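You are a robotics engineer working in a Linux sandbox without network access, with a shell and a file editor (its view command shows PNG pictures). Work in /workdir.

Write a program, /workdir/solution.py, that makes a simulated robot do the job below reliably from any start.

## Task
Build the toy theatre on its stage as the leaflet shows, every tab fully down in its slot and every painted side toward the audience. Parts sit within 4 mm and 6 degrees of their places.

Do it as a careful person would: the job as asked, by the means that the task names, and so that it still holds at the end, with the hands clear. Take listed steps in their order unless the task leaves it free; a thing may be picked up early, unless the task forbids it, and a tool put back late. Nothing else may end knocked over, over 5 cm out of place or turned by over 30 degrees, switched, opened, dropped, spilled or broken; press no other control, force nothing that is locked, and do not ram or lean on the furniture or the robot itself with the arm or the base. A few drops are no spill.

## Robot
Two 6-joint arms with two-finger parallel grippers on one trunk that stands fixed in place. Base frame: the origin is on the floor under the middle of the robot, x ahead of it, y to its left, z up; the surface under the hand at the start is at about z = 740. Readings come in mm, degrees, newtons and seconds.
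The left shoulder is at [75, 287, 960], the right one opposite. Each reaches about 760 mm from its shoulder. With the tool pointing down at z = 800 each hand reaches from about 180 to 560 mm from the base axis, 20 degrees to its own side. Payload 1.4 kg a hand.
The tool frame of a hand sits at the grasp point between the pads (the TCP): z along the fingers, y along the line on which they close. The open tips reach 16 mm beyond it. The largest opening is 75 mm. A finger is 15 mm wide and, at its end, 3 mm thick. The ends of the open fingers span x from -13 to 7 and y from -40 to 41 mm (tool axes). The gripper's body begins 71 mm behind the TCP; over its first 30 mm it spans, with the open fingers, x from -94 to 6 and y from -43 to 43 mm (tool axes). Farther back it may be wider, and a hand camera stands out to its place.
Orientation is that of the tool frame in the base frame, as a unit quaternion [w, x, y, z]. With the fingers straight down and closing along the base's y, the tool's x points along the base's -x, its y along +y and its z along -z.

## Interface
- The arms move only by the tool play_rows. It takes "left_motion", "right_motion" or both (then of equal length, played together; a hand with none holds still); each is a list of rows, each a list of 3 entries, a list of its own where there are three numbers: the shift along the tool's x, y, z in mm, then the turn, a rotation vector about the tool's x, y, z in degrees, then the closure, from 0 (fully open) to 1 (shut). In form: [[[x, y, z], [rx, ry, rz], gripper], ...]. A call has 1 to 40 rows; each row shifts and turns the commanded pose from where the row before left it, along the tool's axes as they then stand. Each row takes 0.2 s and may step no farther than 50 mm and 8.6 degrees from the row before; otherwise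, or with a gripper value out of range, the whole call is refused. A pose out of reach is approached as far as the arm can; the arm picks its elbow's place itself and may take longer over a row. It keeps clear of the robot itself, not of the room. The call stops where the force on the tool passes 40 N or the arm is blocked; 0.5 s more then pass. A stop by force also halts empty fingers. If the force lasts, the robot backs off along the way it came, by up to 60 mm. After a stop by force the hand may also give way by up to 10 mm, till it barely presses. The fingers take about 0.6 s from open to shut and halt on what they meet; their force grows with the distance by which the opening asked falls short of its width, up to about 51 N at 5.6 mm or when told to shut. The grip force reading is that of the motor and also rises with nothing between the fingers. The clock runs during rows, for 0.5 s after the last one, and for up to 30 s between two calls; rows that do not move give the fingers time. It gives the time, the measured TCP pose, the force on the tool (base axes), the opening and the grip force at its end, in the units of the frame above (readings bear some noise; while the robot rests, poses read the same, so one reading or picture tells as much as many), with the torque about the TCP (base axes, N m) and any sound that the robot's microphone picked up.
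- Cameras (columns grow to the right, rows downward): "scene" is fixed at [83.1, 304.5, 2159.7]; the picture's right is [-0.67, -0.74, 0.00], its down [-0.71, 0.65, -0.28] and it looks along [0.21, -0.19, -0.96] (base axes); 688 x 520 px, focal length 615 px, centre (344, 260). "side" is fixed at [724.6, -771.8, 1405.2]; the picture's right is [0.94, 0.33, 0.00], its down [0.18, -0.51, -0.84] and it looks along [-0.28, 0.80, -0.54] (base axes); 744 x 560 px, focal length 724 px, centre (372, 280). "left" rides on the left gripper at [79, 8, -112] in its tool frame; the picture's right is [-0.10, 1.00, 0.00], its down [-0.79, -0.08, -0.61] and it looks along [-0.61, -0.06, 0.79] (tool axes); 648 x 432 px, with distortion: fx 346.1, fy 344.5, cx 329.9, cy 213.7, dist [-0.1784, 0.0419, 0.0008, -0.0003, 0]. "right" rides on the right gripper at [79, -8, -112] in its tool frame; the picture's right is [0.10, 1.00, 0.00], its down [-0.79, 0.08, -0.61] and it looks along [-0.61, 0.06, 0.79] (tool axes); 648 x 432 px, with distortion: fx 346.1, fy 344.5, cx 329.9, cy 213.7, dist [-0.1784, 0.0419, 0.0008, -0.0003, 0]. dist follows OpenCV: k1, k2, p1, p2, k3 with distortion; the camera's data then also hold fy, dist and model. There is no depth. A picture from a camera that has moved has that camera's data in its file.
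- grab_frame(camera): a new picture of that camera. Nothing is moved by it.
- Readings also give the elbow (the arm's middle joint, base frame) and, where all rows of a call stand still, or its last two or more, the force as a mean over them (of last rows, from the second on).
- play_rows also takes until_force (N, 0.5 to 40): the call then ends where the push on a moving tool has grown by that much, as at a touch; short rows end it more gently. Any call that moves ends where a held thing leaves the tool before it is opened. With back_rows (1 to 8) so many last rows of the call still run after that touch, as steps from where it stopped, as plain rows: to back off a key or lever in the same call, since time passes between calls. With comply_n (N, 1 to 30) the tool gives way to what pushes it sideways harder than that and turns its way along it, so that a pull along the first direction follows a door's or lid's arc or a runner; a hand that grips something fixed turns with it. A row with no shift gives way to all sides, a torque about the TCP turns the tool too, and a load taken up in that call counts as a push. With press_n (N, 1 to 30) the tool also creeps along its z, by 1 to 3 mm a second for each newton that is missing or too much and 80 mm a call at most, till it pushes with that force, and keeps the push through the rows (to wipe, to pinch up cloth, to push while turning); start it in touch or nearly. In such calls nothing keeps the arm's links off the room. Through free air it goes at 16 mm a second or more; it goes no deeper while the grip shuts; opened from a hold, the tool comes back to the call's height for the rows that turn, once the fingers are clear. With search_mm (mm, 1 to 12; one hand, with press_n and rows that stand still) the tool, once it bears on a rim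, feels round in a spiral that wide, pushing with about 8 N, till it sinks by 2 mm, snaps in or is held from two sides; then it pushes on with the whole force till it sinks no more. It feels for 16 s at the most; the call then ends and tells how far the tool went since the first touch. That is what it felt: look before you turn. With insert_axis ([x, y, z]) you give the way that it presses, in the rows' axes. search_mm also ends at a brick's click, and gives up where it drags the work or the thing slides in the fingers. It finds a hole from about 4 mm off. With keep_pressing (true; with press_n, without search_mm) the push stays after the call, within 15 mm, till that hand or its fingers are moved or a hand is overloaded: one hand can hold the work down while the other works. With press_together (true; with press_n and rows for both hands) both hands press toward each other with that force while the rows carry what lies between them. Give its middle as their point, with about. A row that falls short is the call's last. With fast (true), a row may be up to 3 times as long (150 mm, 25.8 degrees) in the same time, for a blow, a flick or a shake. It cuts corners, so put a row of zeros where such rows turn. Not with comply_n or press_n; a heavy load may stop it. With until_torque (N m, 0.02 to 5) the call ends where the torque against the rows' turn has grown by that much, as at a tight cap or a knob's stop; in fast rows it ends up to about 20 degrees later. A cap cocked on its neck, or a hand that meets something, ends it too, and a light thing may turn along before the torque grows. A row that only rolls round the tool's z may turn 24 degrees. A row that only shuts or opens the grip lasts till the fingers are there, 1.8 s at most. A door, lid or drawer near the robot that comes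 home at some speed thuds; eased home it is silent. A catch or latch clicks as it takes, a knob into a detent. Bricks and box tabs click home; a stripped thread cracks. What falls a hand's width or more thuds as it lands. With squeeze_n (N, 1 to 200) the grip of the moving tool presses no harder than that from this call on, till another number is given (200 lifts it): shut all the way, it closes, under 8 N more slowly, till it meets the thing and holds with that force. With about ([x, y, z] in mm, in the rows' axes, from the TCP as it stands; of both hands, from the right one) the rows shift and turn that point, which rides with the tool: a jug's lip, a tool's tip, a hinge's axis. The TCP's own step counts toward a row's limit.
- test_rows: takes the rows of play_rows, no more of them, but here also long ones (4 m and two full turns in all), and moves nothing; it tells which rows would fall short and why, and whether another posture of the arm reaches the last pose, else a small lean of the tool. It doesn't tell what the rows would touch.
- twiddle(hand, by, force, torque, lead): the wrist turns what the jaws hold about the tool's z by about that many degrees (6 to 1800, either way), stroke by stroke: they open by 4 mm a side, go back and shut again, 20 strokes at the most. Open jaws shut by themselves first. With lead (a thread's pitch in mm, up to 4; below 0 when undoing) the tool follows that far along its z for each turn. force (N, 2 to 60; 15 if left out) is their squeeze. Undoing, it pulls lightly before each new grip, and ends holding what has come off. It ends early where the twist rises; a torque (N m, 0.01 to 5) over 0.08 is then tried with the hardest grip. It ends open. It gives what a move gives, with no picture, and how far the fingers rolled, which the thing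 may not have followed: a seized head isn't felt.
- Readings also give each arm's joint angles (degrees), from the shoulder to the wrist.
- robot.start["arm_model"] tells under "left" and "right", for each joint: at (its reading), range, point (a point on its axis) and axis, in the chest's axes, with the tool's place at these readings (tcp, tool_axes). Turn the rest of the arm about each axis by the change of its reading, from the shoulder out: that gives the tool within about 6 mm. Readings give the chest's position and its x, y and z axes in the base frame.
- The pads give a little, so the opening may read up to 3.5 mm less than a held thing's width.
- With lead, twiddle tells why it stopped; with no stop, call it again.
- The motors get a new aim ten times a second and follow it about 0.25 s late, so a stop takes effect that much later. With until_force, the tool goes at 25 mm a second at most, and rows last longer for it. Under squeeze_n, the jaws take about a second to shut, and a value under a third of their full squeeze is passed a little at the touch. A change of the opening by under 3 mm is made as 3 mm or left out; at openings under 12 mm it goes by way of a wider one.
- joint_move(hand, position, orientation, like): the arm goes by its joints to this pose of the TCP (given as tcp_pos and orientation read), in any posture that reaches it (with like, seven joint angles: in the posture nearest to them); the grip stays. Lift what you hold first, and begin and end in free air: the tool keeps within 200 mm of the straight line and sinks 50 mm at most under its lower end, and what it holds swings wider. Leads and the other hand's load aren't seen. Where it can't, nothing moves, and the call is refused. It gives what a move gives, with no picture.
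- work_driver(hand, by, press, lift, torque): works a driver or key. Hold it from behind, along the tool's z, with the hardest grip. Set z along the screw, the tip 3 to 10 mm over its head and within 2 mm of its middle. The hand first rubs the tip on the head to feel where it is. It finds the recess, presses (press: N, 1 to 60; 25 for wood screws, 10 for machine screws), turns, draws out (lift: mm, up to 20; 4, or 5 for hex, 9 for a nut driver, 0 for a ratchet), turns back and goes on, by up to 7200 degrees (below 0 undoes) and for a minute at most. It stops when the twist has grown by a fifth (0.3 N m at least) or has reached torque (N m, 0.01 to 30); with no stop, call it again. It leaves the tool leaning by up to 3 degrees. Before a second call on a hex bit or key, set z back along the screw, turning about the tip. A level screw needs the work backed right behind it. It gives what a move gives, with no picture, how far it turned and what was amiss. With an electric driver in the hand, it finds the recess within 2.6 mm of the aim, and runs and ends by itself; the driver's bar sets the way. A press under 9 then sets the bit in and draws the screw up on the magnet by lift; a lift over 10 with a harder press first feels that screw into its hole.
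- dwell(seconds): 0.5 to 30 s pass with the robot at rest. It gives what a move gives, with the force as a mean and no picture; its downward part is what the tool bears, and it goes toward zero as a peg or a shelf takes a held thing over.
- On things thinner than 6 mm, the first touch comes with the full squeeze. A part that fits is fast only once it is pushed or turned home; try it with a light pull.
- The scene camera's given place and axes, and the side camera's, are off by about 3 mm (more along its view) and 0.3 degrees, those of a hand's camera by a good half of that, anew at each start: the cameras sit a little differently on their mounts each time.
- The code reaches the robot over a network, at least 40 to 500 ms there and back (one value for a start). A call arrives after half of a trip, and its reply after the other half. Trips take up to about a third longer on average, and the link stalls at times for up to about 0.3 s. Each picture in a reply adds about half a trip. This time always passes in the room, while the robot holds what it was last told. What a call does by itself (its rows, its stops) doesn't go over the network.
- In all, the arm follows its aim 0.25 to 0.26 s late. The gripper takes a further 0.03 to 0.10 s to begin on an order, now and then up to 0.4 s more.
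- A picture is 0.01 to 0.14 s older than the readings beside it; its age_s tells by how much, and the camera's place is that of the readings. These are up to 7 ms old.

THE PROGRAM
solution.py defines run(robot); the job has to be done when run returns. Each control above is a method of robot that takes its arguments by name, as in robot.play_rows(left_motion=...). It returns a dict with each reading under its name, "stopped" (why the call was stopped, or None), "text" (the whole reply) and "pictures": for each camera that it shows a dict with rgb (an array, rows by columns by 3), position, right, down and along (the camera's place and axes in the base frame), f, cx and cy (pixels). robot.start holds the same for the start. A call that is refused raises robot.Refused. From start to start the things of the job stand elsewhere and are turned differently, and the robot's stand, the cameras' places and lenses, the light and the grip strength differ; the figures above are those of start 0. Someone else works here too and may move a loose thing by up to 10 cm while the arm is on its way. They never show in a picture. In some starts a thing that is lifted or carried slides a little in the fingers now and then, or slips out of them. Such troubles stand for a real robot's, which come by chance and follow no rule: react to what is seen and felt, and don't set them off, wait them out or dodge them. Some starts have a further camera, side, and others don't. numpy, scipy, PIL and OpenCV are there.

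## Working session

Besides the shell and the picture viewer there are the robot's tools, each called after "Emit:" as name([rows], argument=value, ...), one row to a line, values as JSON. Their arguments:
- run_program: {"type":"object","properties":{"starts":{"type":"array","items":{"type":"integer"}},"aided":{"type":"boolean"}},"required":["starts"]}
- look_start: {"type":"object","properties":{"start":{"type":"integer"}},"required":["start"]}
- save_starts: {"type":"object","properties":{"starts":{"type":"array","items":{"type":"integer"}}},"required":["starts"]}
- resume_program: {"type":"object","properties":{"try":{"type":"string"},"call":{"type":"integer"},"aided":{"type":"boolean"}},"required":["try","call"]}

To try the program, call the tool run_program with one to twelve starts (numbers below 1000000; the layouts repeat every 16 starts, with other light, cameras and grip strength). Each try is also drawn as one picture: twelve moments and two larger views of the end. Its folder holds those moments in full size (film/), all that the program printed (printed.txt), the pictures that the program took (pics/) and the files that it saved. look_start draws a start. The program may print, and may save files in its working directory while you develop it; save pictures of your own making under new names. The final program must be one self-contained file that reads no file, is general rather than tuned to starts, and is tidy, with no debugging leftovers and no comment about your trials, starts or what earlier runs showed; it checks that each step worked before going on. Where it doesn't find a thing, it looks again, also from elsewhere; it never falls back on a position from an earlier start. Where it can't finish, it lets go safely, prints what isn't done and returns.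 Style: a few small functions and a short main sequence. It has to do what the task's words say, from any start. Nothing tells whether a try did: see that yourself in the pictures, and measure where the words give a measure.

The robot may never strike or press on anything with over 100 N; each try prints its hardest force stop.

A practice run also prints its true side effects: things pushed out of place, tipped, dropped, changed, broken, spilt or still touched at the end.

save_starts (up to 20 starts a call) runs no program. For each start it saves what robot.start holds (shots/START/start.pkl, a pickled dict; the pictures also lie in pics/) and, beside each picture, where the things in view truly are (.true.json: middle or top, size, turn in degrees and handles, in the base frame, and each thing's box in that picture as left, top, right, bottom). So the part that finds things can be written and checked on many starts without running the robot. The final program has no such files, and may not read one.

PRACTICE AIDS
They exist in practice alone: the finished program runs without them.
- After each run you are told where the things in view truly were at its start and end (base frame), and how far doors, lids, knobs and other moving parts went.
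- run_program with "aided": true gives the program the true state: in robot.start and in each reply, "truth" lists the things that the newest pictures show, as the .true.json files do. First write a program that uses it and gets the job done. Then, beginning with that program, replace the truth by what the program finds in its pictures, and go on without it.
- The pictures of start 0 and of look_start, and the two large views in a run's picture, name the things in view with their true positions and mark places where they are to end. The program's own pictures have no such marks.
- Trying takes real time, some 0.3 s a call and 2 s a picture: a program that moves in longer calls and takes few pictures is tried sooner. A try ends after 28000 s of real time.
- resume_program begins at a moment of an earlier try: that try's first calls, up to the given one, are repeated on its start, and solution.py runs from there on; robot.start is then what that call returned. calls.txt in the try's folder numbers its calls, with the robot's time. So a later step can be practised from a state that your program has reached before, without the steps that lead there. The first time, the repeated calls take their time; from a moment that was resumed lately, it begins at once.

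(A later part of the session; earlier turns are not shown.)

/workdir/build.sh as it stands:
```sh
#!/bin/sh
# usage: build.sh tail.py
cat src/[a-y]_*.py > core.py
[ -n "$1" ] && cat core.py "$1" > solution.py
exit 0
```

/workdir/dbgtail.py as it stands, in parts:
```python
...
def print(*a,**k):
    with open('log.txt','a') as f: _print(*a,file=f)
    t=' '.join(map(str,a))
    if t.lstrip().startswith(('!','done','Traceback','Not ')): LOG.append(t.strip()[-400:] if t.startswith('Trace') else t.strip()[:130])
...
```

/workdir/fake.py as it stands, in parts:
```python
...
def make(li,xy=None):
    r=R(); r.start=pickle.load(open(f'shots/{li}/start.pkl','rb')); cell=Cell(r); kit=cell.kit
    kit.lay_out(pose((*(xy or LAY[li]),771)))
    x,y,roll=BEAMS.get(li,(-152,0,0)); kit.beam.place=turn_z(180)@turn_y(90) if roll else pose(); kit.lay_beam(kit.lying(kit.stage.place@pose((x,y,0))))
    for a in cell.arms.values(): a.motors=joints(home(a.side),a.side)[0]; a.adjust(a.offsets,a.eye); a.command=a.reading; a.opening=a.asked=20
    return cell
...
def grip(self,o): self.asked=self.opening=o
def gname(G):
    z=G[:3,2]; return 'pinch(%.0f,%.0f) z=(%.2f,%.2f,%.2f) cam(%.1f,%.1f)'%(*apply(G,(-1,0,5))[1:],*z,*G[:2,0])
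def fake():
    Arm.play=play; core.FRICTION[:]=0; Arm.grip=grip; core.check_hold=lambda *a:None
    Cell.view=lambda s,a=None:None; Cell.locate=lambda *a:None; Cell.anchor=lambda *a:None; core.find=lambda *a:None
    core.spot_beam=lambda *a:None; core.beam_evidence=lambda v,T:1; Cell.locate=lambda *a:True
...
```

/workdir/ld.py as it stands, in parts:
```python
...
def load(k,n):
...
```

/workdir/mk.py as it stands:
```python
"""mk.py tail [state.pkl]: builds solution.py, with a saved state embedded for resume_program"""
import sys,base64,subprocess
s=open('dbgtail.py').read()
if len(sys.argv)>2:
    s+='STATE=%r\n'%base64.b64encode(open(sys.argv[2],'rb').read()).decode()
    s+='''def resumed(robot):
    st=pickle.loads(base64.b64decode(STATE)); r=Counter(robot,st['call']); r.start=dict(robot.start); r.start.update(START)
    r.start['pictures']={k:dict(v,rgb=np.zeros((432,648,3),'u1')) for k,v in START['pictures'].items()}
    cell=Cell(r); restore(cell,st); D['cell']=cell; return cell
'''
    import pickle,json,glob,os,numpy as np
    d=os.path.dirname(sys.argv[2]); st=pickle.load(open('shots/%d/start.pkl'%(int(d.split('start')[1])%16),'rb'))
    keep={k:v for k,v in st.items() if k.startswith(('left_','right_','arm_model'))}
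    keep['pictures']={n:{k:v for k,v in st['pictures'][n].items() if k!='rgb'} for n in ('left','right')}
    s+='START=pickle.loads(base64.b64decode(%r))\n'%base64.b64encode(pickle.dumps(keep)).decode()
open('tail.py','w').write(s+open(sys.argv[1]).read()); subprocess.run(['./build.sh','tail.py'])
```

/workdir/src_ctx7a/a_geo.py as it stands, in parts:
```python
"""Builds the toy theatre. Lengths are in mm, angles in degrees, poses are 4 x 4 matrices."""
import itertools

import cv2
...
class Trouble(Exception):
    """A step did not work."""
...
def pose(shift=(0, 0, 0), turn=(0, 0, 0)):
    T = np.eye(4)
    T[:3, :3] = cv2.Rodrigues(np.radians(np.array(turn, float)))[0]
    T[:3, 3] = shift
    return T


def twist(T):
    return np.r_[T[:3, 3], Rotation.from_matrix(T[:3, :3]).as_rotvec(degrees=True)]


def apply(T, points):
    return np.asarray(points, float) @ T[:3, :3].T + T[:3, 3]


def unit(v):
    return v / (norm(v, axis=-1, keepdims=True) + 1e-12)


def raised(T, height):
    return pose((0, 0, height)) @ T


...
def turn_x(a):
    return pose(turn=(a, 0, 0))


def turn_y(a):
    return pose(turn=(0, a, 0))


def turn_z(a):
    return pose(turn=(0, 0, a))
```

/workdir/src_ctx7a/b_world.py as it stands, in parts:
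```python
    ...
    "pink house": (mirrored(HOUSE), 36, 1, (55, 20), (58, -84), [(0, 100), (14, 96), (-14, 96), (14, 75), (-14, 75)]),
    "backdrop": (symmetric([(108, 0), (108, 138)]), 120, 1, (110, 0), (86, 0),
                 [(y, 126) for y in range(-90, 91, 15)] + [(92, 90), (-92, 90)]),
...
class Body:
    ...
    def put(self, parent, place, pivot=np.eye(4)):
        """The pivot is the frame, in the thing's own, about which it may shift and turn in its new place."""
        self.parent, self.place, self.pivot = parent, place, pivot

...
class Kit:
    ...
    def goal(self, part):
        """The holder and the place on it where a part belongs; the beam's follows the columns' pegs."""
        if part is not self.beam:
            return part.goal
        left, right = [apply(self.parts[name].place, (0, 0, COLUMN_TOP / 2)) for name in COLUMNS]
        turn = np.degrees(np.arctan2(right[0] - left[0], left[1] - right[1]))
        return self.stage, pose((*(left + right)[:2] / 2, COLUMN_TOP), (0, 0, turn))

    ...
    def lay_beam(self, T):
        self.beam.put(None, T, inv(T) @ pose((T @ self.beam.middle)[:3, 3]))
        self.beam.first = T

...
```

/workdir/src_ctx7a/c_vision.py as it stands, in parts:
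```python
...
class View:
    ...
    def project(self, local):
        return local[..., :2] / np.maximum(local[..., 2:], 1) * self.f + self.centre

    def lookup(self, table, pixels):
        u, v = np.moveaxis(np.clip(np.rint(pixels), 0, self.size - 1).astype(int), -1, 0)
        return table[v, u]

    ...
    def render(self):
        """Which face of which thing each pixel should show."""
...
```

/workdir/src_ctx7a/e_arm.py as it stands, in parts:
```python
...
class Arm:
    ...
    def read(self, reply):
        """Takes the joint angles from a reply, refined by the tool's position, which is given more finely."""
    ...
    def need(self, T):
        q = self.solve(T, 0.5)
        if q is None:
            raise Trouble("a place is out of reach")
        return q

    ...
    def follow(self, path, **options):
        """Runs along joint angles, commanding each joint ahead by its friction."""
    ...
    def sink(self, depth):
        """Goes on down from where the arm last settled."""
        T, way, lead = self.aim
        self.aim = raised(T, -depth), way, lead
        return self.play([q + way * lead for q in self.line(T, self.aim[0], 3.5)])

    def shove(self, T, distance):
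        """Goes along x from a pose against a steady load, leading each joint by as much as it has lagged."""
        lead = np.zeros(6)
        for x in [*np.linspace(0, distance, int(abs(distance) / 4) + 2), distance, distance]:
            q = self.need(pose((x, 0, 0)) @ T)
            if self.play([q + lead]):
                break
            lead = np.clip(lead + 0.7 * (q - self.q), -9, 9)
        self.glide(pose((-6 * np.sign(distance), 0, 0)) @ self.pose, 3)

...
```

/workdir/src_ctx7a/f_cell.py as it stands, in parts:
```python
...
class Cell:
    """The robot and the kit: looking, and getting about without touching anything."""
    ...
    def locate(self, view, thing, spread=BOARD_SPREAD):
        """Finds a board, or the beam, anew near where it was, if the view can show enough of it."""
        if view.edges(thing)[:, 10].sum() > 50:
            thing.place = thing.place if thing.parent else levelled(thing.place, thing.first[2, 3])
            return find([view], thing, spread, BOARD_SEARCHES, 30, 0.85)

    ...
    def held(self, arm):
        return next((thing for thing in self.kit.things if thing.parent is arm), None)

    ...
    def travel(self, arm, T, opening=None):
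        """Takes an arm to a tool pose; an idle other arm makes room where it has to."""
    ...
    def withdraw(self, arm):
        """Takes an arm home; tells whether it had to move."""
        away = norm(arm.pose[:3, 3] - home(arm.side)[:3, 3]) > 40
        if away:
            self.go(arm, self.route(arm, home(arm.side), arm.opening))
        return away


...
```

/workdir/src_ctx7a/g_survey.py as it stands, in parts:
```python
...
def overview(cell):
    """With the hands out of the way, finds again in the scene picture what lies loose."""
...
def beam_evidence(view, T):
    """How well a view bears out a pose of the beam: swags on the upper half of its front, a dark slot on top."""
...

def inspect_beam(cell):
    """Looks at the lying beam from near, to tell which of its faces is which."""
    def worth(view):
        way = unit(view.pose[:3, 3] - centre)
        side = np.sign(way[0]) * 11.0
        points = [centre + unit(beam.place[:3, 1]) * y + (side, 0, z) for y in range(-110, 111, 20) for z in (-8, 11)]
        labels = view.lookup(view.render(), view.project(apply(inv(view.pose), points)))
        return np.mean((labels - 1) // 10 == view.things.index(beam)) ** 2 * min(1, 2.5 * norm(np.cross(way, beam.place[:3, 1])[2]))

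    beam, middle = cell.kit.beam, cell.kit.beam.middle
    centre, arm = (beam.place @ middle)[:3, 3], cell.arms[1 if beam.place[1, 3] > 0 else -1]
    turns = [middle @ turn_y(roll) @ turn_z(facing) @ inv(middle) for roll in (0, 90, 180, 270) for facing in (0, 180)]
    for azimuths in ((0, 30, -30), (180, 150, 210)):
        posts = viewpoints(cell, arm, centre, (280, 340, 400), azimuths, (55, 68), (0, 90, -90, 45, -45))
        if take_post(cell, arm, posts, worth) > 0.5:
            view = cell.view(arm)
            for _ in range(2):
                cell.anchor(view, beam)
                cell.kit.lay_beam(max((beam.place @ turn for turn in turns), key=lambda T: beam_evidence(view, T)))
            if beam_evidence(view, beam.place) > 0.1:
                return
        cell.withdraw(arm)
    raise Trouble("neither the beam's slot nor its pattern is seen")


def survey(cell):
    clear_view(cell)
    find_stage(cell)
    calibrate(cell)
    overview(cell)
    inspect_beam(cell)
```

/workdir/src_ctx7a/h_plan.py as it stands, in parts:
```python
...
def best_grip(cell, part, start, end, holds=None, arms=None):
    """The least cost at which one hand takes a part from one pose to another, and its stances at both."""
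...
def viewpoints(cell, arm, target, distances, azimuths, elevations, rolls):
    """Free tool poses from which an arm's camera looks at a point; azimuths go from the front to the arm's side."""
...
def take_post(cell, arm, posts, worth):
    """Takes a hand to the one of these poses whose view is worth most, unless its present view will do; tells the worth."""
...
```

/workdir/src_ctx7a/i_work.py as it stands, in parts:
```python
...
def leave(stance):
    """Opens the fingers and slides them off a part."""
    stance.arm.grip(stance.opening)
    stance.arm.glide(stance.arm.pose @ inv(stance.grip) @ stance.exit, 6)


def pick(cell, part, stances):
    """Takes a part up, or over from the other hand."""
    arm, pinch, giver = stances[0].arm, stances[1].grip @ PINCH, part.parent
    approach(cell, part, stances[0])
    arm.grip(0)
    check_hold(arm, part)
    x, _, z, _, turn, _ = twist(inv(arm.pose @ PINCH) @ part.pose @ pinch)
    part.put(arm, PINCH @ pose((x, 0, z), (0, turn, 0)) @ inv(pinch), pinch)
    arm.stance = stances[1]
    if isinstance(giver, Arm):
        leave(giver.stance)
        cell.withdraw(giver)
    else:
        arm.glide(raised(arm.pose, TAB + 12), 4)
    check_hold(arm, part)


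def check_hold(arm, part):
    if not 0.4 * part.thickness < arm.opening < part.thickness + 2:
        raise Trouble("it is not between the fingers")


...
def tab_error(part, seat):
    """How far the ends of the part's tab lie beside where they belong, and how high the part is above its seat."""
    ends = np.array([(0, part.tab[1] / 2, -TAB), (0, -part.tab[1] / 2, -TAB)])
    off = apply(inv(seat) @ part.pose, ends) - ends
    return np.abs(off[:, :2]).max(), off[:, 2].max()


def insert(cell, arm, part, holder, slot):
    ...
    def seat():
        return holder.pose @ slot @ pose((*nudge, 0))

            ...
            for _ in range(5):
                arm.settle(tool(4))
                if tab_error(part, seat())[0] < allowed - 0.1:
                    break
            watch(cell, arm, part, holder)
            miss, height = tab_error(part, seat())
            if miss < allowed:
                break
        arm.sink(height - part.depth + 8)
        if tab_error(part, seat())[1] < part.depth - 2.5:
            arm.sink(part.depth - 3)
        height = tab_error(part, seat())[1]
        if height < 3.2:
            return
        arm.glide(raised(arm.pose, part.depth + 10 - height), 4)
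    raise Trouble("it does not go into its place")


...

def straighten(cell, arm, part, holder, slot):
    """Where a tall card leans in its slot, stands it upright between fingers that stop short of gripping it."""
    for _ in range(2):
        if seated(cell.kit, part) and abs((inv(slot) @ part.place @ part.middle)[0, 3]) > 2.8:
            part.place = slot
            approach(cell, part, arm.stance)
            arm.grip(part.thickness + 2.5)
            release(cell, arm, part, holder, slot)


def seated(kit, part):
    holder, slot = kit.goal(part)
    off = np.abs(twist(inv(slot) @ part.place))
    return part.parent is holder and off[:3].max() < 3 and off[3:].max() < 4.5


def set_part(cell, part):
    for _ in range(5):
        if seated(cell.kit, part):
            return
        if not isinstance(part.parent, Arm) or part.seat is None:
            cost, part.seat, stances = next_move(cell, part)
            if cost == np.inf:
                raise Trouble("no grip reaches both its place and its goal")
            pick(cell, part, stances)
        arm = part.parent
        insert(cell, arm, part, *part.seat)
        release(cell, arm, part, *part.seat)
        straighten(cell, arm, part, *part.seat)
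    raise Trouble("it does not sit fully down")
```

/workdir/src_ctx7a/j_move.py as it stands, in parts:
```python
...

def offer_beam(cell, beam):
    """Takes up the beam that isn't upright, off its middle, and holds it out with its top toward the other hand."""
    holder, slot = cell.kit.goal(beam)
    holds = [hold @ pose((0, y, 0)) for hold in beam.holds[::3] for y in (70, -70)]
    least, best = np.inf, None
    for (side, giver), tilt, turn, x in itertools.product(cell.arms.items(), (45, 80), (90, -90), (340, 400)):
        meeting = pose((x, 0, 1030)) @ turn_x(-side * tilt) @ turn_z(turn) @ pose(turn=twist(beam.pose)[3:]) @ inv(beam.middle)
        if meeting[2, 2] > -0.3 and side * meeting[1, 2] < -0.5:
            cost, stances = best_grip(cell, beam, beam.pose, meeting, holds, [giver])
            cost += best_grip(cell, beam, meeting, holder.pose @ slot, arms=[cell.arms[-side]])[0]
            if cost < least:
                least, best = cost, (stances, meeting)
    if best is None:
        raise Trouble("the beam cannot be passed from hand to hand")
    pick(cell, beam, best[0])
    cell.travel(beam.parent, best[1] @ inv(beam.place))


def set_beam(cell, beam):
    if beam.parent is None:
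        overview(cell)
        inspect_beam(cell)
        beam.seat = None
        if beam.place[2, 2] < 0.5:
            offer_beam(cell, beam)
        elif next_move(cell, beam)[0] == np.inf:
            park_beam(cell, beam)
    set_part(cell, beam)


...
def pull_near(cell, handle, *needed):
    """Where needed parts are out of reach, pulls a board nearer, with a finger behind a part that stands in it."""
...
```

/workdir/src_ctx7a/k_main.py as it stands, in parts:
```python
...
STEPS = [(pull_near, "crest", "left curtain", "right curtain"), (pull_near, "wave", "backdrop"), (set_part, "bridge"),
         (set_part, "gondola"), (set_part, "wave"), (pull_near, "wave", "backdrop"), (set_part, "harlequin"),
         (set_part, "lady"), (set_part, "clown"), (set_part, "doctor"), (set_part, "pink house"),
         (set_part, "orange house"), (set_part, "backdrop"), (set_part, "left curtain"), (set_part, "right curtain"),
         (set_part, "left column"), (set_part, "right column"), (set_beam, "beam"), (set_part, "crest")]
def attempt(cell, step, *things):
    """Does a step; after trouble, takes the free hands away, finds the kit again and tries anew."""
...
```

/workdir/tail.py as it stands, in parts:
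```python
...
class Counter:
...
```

```bash
cd /workdir; python3 - <<'E'
import re
def sub(f,a,b,n=1):
    s=open('src/'+f).read(); assert s.count(a)>=1,(f,a); open('src/'+f,'w').write(s.replace(a,b) if n==0 else s.replace(a,b,n))
s=open('src/g_survey.py').read()
i=s.index('def inspect_beam'); j=s.index('def survey(')
s=s[:i]+'''def read_beam(cell, view):
    """Fits the beam to a view as lying on each of its faces, either way round; tells whether one of these is borne out."""
    beam, best, spot = cell.kit.beam, 0.06, cell.kit.beam.place
    found = None
    for roll, facing in itertools.product((0, 90, 180, 270), (0, 180)):
        cell.kit.lay_beam(spot @ beam.middle @ turn_y(roll) @ turn_z(facing) @ inv(beam.middle))
        with contextlib.suppress(Trouble):
            if cell.locate(view, beam) and beam_evidence(view, beam.place) > best:
                best, found = beam_evidence(view, beam.place), beam.first
    cell.kit.lay_beam(spot if found is None else found)
    return found is not None


def inspect_beam(cell):
    """Looks at the lying beam from near, to tell which of its faces is which."""
    def worth(view):
        way = unit(view.pose[:3, 3] - centre)
        side = np.sign(way[0]) * 11.0
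        points = [centre + unit(beam.place[:3, 1]) * y + (side, 0, z) for y in range(-110, 111, 20) for z in (-8, 11)]
        labels = view.lookup(view.render(), view.project(apply(inv(view.pose), points)))
        return np.mean((labels - 1) // 10 == view.things.index(beam)) ** 2 * min(1, 2.5 * norm(np.cross(way, beam.place[:3, 1])[2]))

    beam = cell.kit.beam
    centre, arm = (beam.place @ beam.middle)[:3, 3], cell.arms[1 if beam.place[1, 3] > 0 else -1]
    for azimuths in ((0, 30, -30), (180, 150, 210)):
        posts = viewpoints(cell, arm, centre, (280, 340, 400), azimuths, (55, 68), (0, 90, -90, 45, -45))
        if take_post(cell, arm, posts, worth) > 0.5 and read_beam(cell, cell.view(arm)):
            return
        cell.withdraw(arm)
    raise Trouble("neither the beam's slot nor its pattern is seen")


'''+s[j:]
open('src/g_survey.py','w').write(s)
sub('a_geo.py','import itertools\n','import contextlib\nimport itertools\n')
s=open('src/i_work.py').read()
i=s.index('def straighten'); j=s.index('def seated')
s=s[:i]+s[j:]
s=s.replace("        straighten(cell, arm, part, *part.seat)\n","")
s=s.replace('''        arm.sink(height - part.depth + 8)
        if tab_error''','''        arm.sink(height - part.depth + 8)
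        for radius in (1.5, 2.5):
            if tab_error(part, seat())[1] > part.depth - 5.5:
                arm.rub(radius)
        if tab_error''')
open('src/i_work.py','w').write(s)
sub('e_arm.py','''    def shove(self''','''    def rub(self, radius):
        """Goes round in a small circle, pressing down lightly."""
        centre = raised(self.aim[0], max(0, self.pose[2, 3] - self.aim[0][2, 3] - 5))
        circle = [pose((radius * np.cos(a), radius * np.sin(a), 0)) @ centre for a in np.arange(11) * np.pi / 4]
        self.follow([self.need(T) for T in circle + [centre]])

    def shove(self''')
E
sed -i 's/^wrap(.grip.,cls=Arm.*/&\nwrap("rub",cls=Arm,after=lambda r,a,o: print("       rub",o))/' dbgtail.py; ./build.sh; cat > t62.py <<'E'
from ld import *
for k,n in (((21,21),18),((21,21),186),((21,23),16),((21,23),17),((21,26),18),((18,13),17),((18,0),18),((21,20),16)):
    cell,view=load(k,n); beam=cell.kit.beam; t0=time.time()
    print(k,n,read_beam(cell,view),beam.place[:3,2].round(),-beam.place[:3,0].round(),'%.1f'%(time.time()-t0))
E
python3 t62.py
```

```text
(21, 21) 18 True [-1. -0. -0.] [-0. -0.  1.] 6.9
(21, 21) 186 True [-1. -0. -0.] [-0. -0.  1.] 7.1
(21, 23) 16 True [-1.  0. -0.] [-0. -0.  1.] 5.9
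(21, 23) 17 True [-1.  0. -0.] [-0.  0.  1.] 3.5
(21, 26) 18 True [ 0. -0.  1.] [-1. -0. -0.] 3.6
(18, 13) 17 True [ 0. -0.  1.] [-1. -0.  0.] 4.2
(18, 0) 18 True [0. 0. 1.] [-1.  0.  0.] 5.3
(21, 20) 16 False [-0.  0.  1.] [-1. -0.  0.] 0.2
```

```bash
cd /workdir; python3 - <<'E'
def sub(f,a,b,n=1):
    s=open('src/'+f).read(); assert s.count(a)>=1,(f,a); open('src/'+f,'w').write(s.replace(a,b) if n==0 else s.replace(a,b,n))
sub('i_work.py','''    arm.grip(0)
    check_hold(arm, part)
    x, _''','''    arm.grip(0)
    if not gripped(arm, part):
        leave(stances[0])
        raise Trouble("the fingers have missed it")
    x, _''')
sub('i_work.py','''def check_hold(arm, part):
    if not 0.4 * part.thickness < arm.opening < part.thickness + 2:
        raise Trouble("it is not between the fingers")
''','''def gripped(arm, part):
    return 0.4 * part.thickness < arm.opening < part.thickness + 2


def check_hold(arm, part):
    if not gripped(arm, part):
        raise Trouble("it has left the fingers")
''')
E
sed -i 's/core.check_hold=lambda \*a:None/core.gripped=lambda *a:True/' fake.py
cat > tail0.py <<'E'
def main(robot):
    cell=Cell(Counter(robot)); survey(cell)
    for step,*names in STEPS:
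        try: attempt(cell,step,*[cell.kit.parts[n] for n in names])
        except Trouble as e:
            print('!FAILED',names[0],e)
            if any(cell.held(a) for a in cell.arms.values()): raise
    for thing in cell.kit.boards: attempt(cell,push_back,thing)
    overview(cell)
E
./build.sh; (timeout 560 python3 fake.py 5 7 4 > /tmp/f1.txt 2>&1 &) ; timeout 560 python3 fake.py 10 0 12 > /tmp/f2.txt 2>&1; sleep 10; cat /tmp/f1.txt /tmp/f2.txt
```

```text
layout 5 (446, -85) brid:L13 gond:R13 wave:L18 harl:R10 lady:R9 clow:R9 doct:R9 phou:L17 ohou:L15 back:L21 lcur:R14 rcur:R11 lcol:R13 rcol:R10 beam:R11 cres:R9 
layout 7 (480, 154) [pull left rack 57 parked] brid:L13 gond:L13 wave:L12 [pull stage 48] harl:L11 lady:R12 clow:L9 doct:L11 phou:L13 ohou:L10 back:L22 lcur:R29 lcur:L10 rcur:R17 lcol:L19 rcol:R11 
   !! set_beam beam TROUBLE no grip reaches both its place and its goal ['set_beam', 'set_part'] cres:L11 
layout 4 (388, 46) brid:L9 gond:L12 wave:L11 harl:R10 lady:R9 clow:R9 doct:R9 phou:L12 ohou:L10 back:L12 lcur:R13 rcur:R10 lcol:R18 rcol:R10 beam:L14 beam:L14 cres:R10 
layout 10 (523, 52) [pull right rack 78] [pull left rack 100] brid:L17 gond:L16 wave:L15 [pull stage 91 parked] harl:R11 lady:R10 clow:R10 doct:R9 phou:L14 ohou:L11 back:L16 lcur:R16 rcur:R12 lcol:R16 rcol:R10 beam:L9 beam:L9 cres:R11 
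layout 0 (485, 40) [pull right rack 40] [pull left rack 62] brid:L13 gond:L13 wave:L14 [pull stage 53 parked] harl:R11 lady:R10 clow:R10 doct:R9 phou:L14 ohou:L11 back:L16 lcur:R16 rcur:R12 lcol:R15 rcol:R10 beam:L9 beam:L9 cres:R11 
layout 12 (529, 111) [pull right rack 84] [pull left rack 106 parked] brid:L22 gond:L16 wave:L14 [pull stage 97] harl:L12 lady:R11 clow:L9 doct:R10 phou:L13 ohou:L10 back:L19 lcur:R20 rcur:R13 lcol:L21 rcol:R10 beam:R13 beam:R13 cres:L12 
```

```bash
cd /workdir; cat t42.py; cat t43.py
```

```text
from fake import *
import traceback,sys
fake()
_pick=core.pick
def pick_(cell,part,st): print('      pick',st[0].arm.name,gname(st[0].grip),'at',(part.pose@part.middle)[:3,3],'cost %.1f %.1f'%(st[0].cost,st[1].cost),st[0].opening,st[1].opening); _pick(cell,part,st)
core.pick=pick_
for li,xy,roll,yaw in eval(sys.argv[1]):
    cell=make(li,xy); kit=cell.kit; beam=kit.beam
    for p in kit.parts.values():
        if p.name not in('beam','crest'): p.put(*p.goal)
    mid=beam.place@beam.middle; beam.place=turn_z(yaw)@turn_y(roll); kit.lay_beam(kit.lying(pose(mid[:3,3])))
    t=time.time(); print(li,xy,roll,yaw,'top',beam.place[:3,2],'pattern',-beam.place[:3,0])
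    try: core.set_beam(cell,beam); print('   ok %.1fs'%(time.time()-t),[a.rows for a in cell.arms.values()])
    except Trouble as e: print('   !!',e,[fr.name for fr in traceback.extract_tb(e.__traceback__)][1:])
from fake import *
fake()
def setup(li,roll,yaw):
    cell=make(li); kit=cell.kit; beam=kit.beam
    for p in kit.parts.values():
        if p.name not in('beam','crest'): p.put(*p.goal)
    mid=beam.place@beam.middle; beam.place=turn_z(yaw)@turn_y(roll); kit.lay_beam(kit.lying(pose(mid[:3,3]))); return cell,beam
o=core.best_grip
def bg(cell,part,a,b,*r,**k):
    x=o(cell,part,a,b,*r,**k); print('  ',a[:3,3],b[:3,3],b[:3,0],b[:3,2],x[0],x[1] and (x[1][0].arm.name,joints(a@x[1][0].grip,x[1][0].arm.side)[0],joints(b@x[1][1].grip,x[1][0].arm.side)[0])); return x
core.best_grip=bg
for a in ((13,-90,0),(13,0,180)):
    cell,beam=setup(*a)
    try: core.set_beam(cell,beam)
    except Trouble as e: print(e)
arm=beam.parent; spot=cell.kit.lying(cell.kit.racks[1].place@pose((0,12,0),(0,0,180))); print(arm.pose[:3,3],arm.q)
for turn in (0,180):
  spot=pose((406,312,766),(0,0,turn)); T=raised(spot,25)@inv(beam.place); print(turn,arm.solve(T))
T=raised(pose((406,312,766)),25)@inv(beam.place)
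up,down=cell.lift(arm,arm.pose,22),cell.lift(arm,T,22); print([round(cell.clearance(arm,q,22)) for q in up],[round(cell.clearance(arm,q,22)) for q in down])
w=cell.waypoints(arm,up[0],down[0]); print(len(w),[round(cell.clearance(arm,q,22)) for q in w])
print([round(cell.clearance(arm,q,22)) for q in stretch(up[-1],down[-1])])
```

```bash
cd /workdir; cat > t63.py <<'E'
from fake import *
import traceback,sys
fake()
_pick=core.pick
def pick_(cell,part,st): print('      pick',st[0].arm.name,gname(st[0].grip),'at',(part.pose@part.middle)[:3,3],'cost %.1f %.1f'%(st[0].cost,st[1].cost),st[0].opening,st[1].opening); _pick(cell,part,st)
core.pick=pick_
cell=make(7); kit=cell.kit; beam=kit.beam
print(beam.place)
core.pull_near(cell,kit.parts['wave'],kit.parts['backdrop']); print(beam.place)
kit.stage.place=pose((-48,0,0))@kit.stage.place
for p in kit.parts.values():
    if p.name not in('beam','crest'): p.put(*p.goal)
o=core.best_grip
def bg(cell,part,a,b,*r,**k):
    x=o(cell,part,a,b,*r,**k); print('  ',a[:3,3],b[:3,3],b[:3,0],b[:3,2],x[0]); return x
core.best_grip=bg
try: core.set_beam(cell,beam)
except Trouble as e: print(e)
print(beam.pose, beam.parent)
E
python3 t63.py
```

```text
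[[  0.   0.  -1. 277.]
 [  0.  -1.   0. 314.]
 [ -1.   0.   0. 761.]
 [  0.   0.   0.   1.]]
      pick left pinch(30,12) z=(0.87,-0.50,0.00) cam(0.5,0.9) at [265. 314. 761.] cost 6.4 12.0 42.0 36.0
[[   0.    0.    1.  443.]
 [   0.    1.   -0. -140.]
 [  -1.    0.    0.  778.]
 [   0.    0.    0.    1.]]
   [ 443. -140.  778.] [ 340.      8.49 1021.51] [-0.   -0.71 -0.71] [-0.   -0.71  0.71] inf
   [ 340.      8.49 1021.51] [350. 154. 897.] [1. 0. 0.] [0. 0. 1.] 12.147360547203116
   [ 443. -140.  778.] [ 400.      8.49 1021.51] [-0.   -0.71 -0.71] [-0.   -0.71  0.71] inf
   [ 400.      8.49 1021.51] [350. 154. 897.] [1. 0. 0.] [0. 0. 1.] 12.8912100945343
   [ 443. -140.  778.] [ 340.     -8.49 1021.51] [ 0.    0.71 -0.71] [0.   0.71 0.71] 14.387678619285765
   [ 340.     -8.49 1021.51] [350. 154. 897.] [1. 0. 0.] [0. 0. 1.] 8.9157589151179
   [ 443. -140.  778.] [ 400.     -8.49 1021.51] [ 0.    0.71 -0.71] [0.   0.71 0.71] 14.799207105618043
   [ 400.     -8.49 1021.51] [350. 154. 897.] [1. 0. 0.] [0. 0. 1.] 9.549659536940023
      pick right pinch(70,12) z=(0.98,0.17,0.00) cam(-0.2,1.0) at [ 455. -140.  778.] cost 5.6 6.0 50.0 50.0
   [ 340.     -8.49 1021.51] [350. 154. 897.] [1. 0. 0.] [0. 0. 1.] inf
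no grip reaches both its place and its goal
[[   0.     -1.     -0.    340.  ]
 [   0.71    0.      0.71   -8.49]
 [  -0.71   -0.      0.71 1021.51]
 [   0.      0.      0.      1.  ]] <core.Arm object at 0x7f8e29b42990>
```

```bash
cd /workdir; python3 - <<'E'
s=open('src/j_move.py').read()
i=s.index('def offer_beam'); j=s.index('def set_beam')
s=s[:i]+'''def taking_over(cell, part, T, stance):
    """What it would cost the other hand to take a part to its goal from the hand that holds it at this pose."""
    arm, (holder, slot) = stance.arm, cell.kit.goal(part)
    before = [(each, dict(vars(each))) for each in (arm, part)]
    arm.pose, arm.q, arm.opening = T @ stance.grip, arm.need(T @ stance.grip), part.thickness
    part.put(arm, inv(stance.grip))
    cost = best_grip(cell, part, part.pose, holder.pose @ slot)[0]
    for each, values in before:
        vars(each).update(values)
    return cost


def offer_beam(cell, beam):
    """Takes up the beam that isn't upright, off its middle, and holds it out with its top toward the other hand."""
    least, best = np.inf, None
    for side, tilt, turn, x, y in itertools.product((1, -1), (45, 80), (90, -90), (340, 400), (75, -75)):
        meeting = pose((x, 0, 1030)) @ turn_x(-side * tilt) @ turn_z(turn) @ pose(turn=twist(beam.pose)[3:]) @ inv(beam.middle)
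        if meeting[2, 2] > -0.3 and side * meeting[1, 2] < -0.5:
            holds = [hold @ pose((0, y, 0)) for hold in beam.holds[::3]]
            cost, stances = best_grip(cell, beam, beam.pose, meeting, holds, [cell.arms[side]])
            cost += taking_over(cell, beam, meeting, stances[1]) if stances else 0
            if cost < least:
                least, best = cost, (stances, meeting)
    if best is None:
        raise Trouble("the beam cannot be passed from hand to hand")
    pick(cell, beam, best[0])
    cell.travel(beam.parent, best[1] @ inv(beam.place))


'''+s[j:]
open('src/j_move.py','w').write(s)
E
./build.sh; python3 t63.py | tail -42 | grep -v "inf$"
```

```text
[[  0.   0.  -1. 277.]
 [  0.  -1.   0. 314.]
 [ -1.   0.   0. 761.]
 [  0.   0.   0.   1.]]
      pick left pinch(30,12) z=(0.87,-0.50,0.00) cam(0.5,0.9) at [265. 314. 761.] cost 6.4 12.0 42.0 36.0
[[   0.    0.    1.  443.]
 [   0.    1.   -0. -140.]
 [  -1.    0.    0.  778.]
 [   0.    0.    0.    1.]]
   [ 443. -140.  778.] [ 340.     -8.49 1021.51] [ 0.    0.71 -0.71] [0.   0.71 0.71] 14.618713361774166
   [ 443. -140.  778.] [ 340.     -8.49 1021.51] [ 0.    0.71 -0.71] [0.   0.71 0.71] 15.552166575640936
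   [ 340.     -8.49 1021.51] [350. 154. 897.] [1. 0. 0.] [0. 0. 1.] 8.9157589151179
   [ 443. -140.  778.] [ 400.     -8.49 1021.51] [ 0.    0.71 -0.71] [0.   0.71 0.71] 14.967232658428408
   [ 443. -140.  778.] [ 400.     -8.49 1021.51] [ 0.    0.71 -0.71] [0.   0.71 0.71] 18.313799109825474
   [ 400.     -8.49 1021.51] [350. 154. 897.] [1. 0. 0.] [0. 0. 1.] 9.549659536940023
      pick right pinch(-75,12) z=(0.98,-0.17,0.00) cam(0.2,1.0) at [ 455. -140.  778.] cost 6.0 6.4 50.0 50.0
   [ 340.     -8.49 1021.51] [350. 154. 897.] [1. 0. 0.] [0. 0. 1.] 8.915758915117898
      pick left pinch(0,17) z=(0.00,-0.00,-1.00) cam(-0.0,1.0) at [ 340.    0. 1030.] cost 5.3 4.7 50.0 50.0
[[  1.   0.   0. 350.]
 [  0.   1.   0. 154.]
 [  0.   0.   1. 897.]
 [  0.   0.   0.   1.]] <core.Body object at 0x7fc3f943e710>
```

```bash
cd /workdir; python3 mk.py tail0.py; python3 -c "import ast;ast.parse(open('solution.py').read())"
```

```text
(no output)
```

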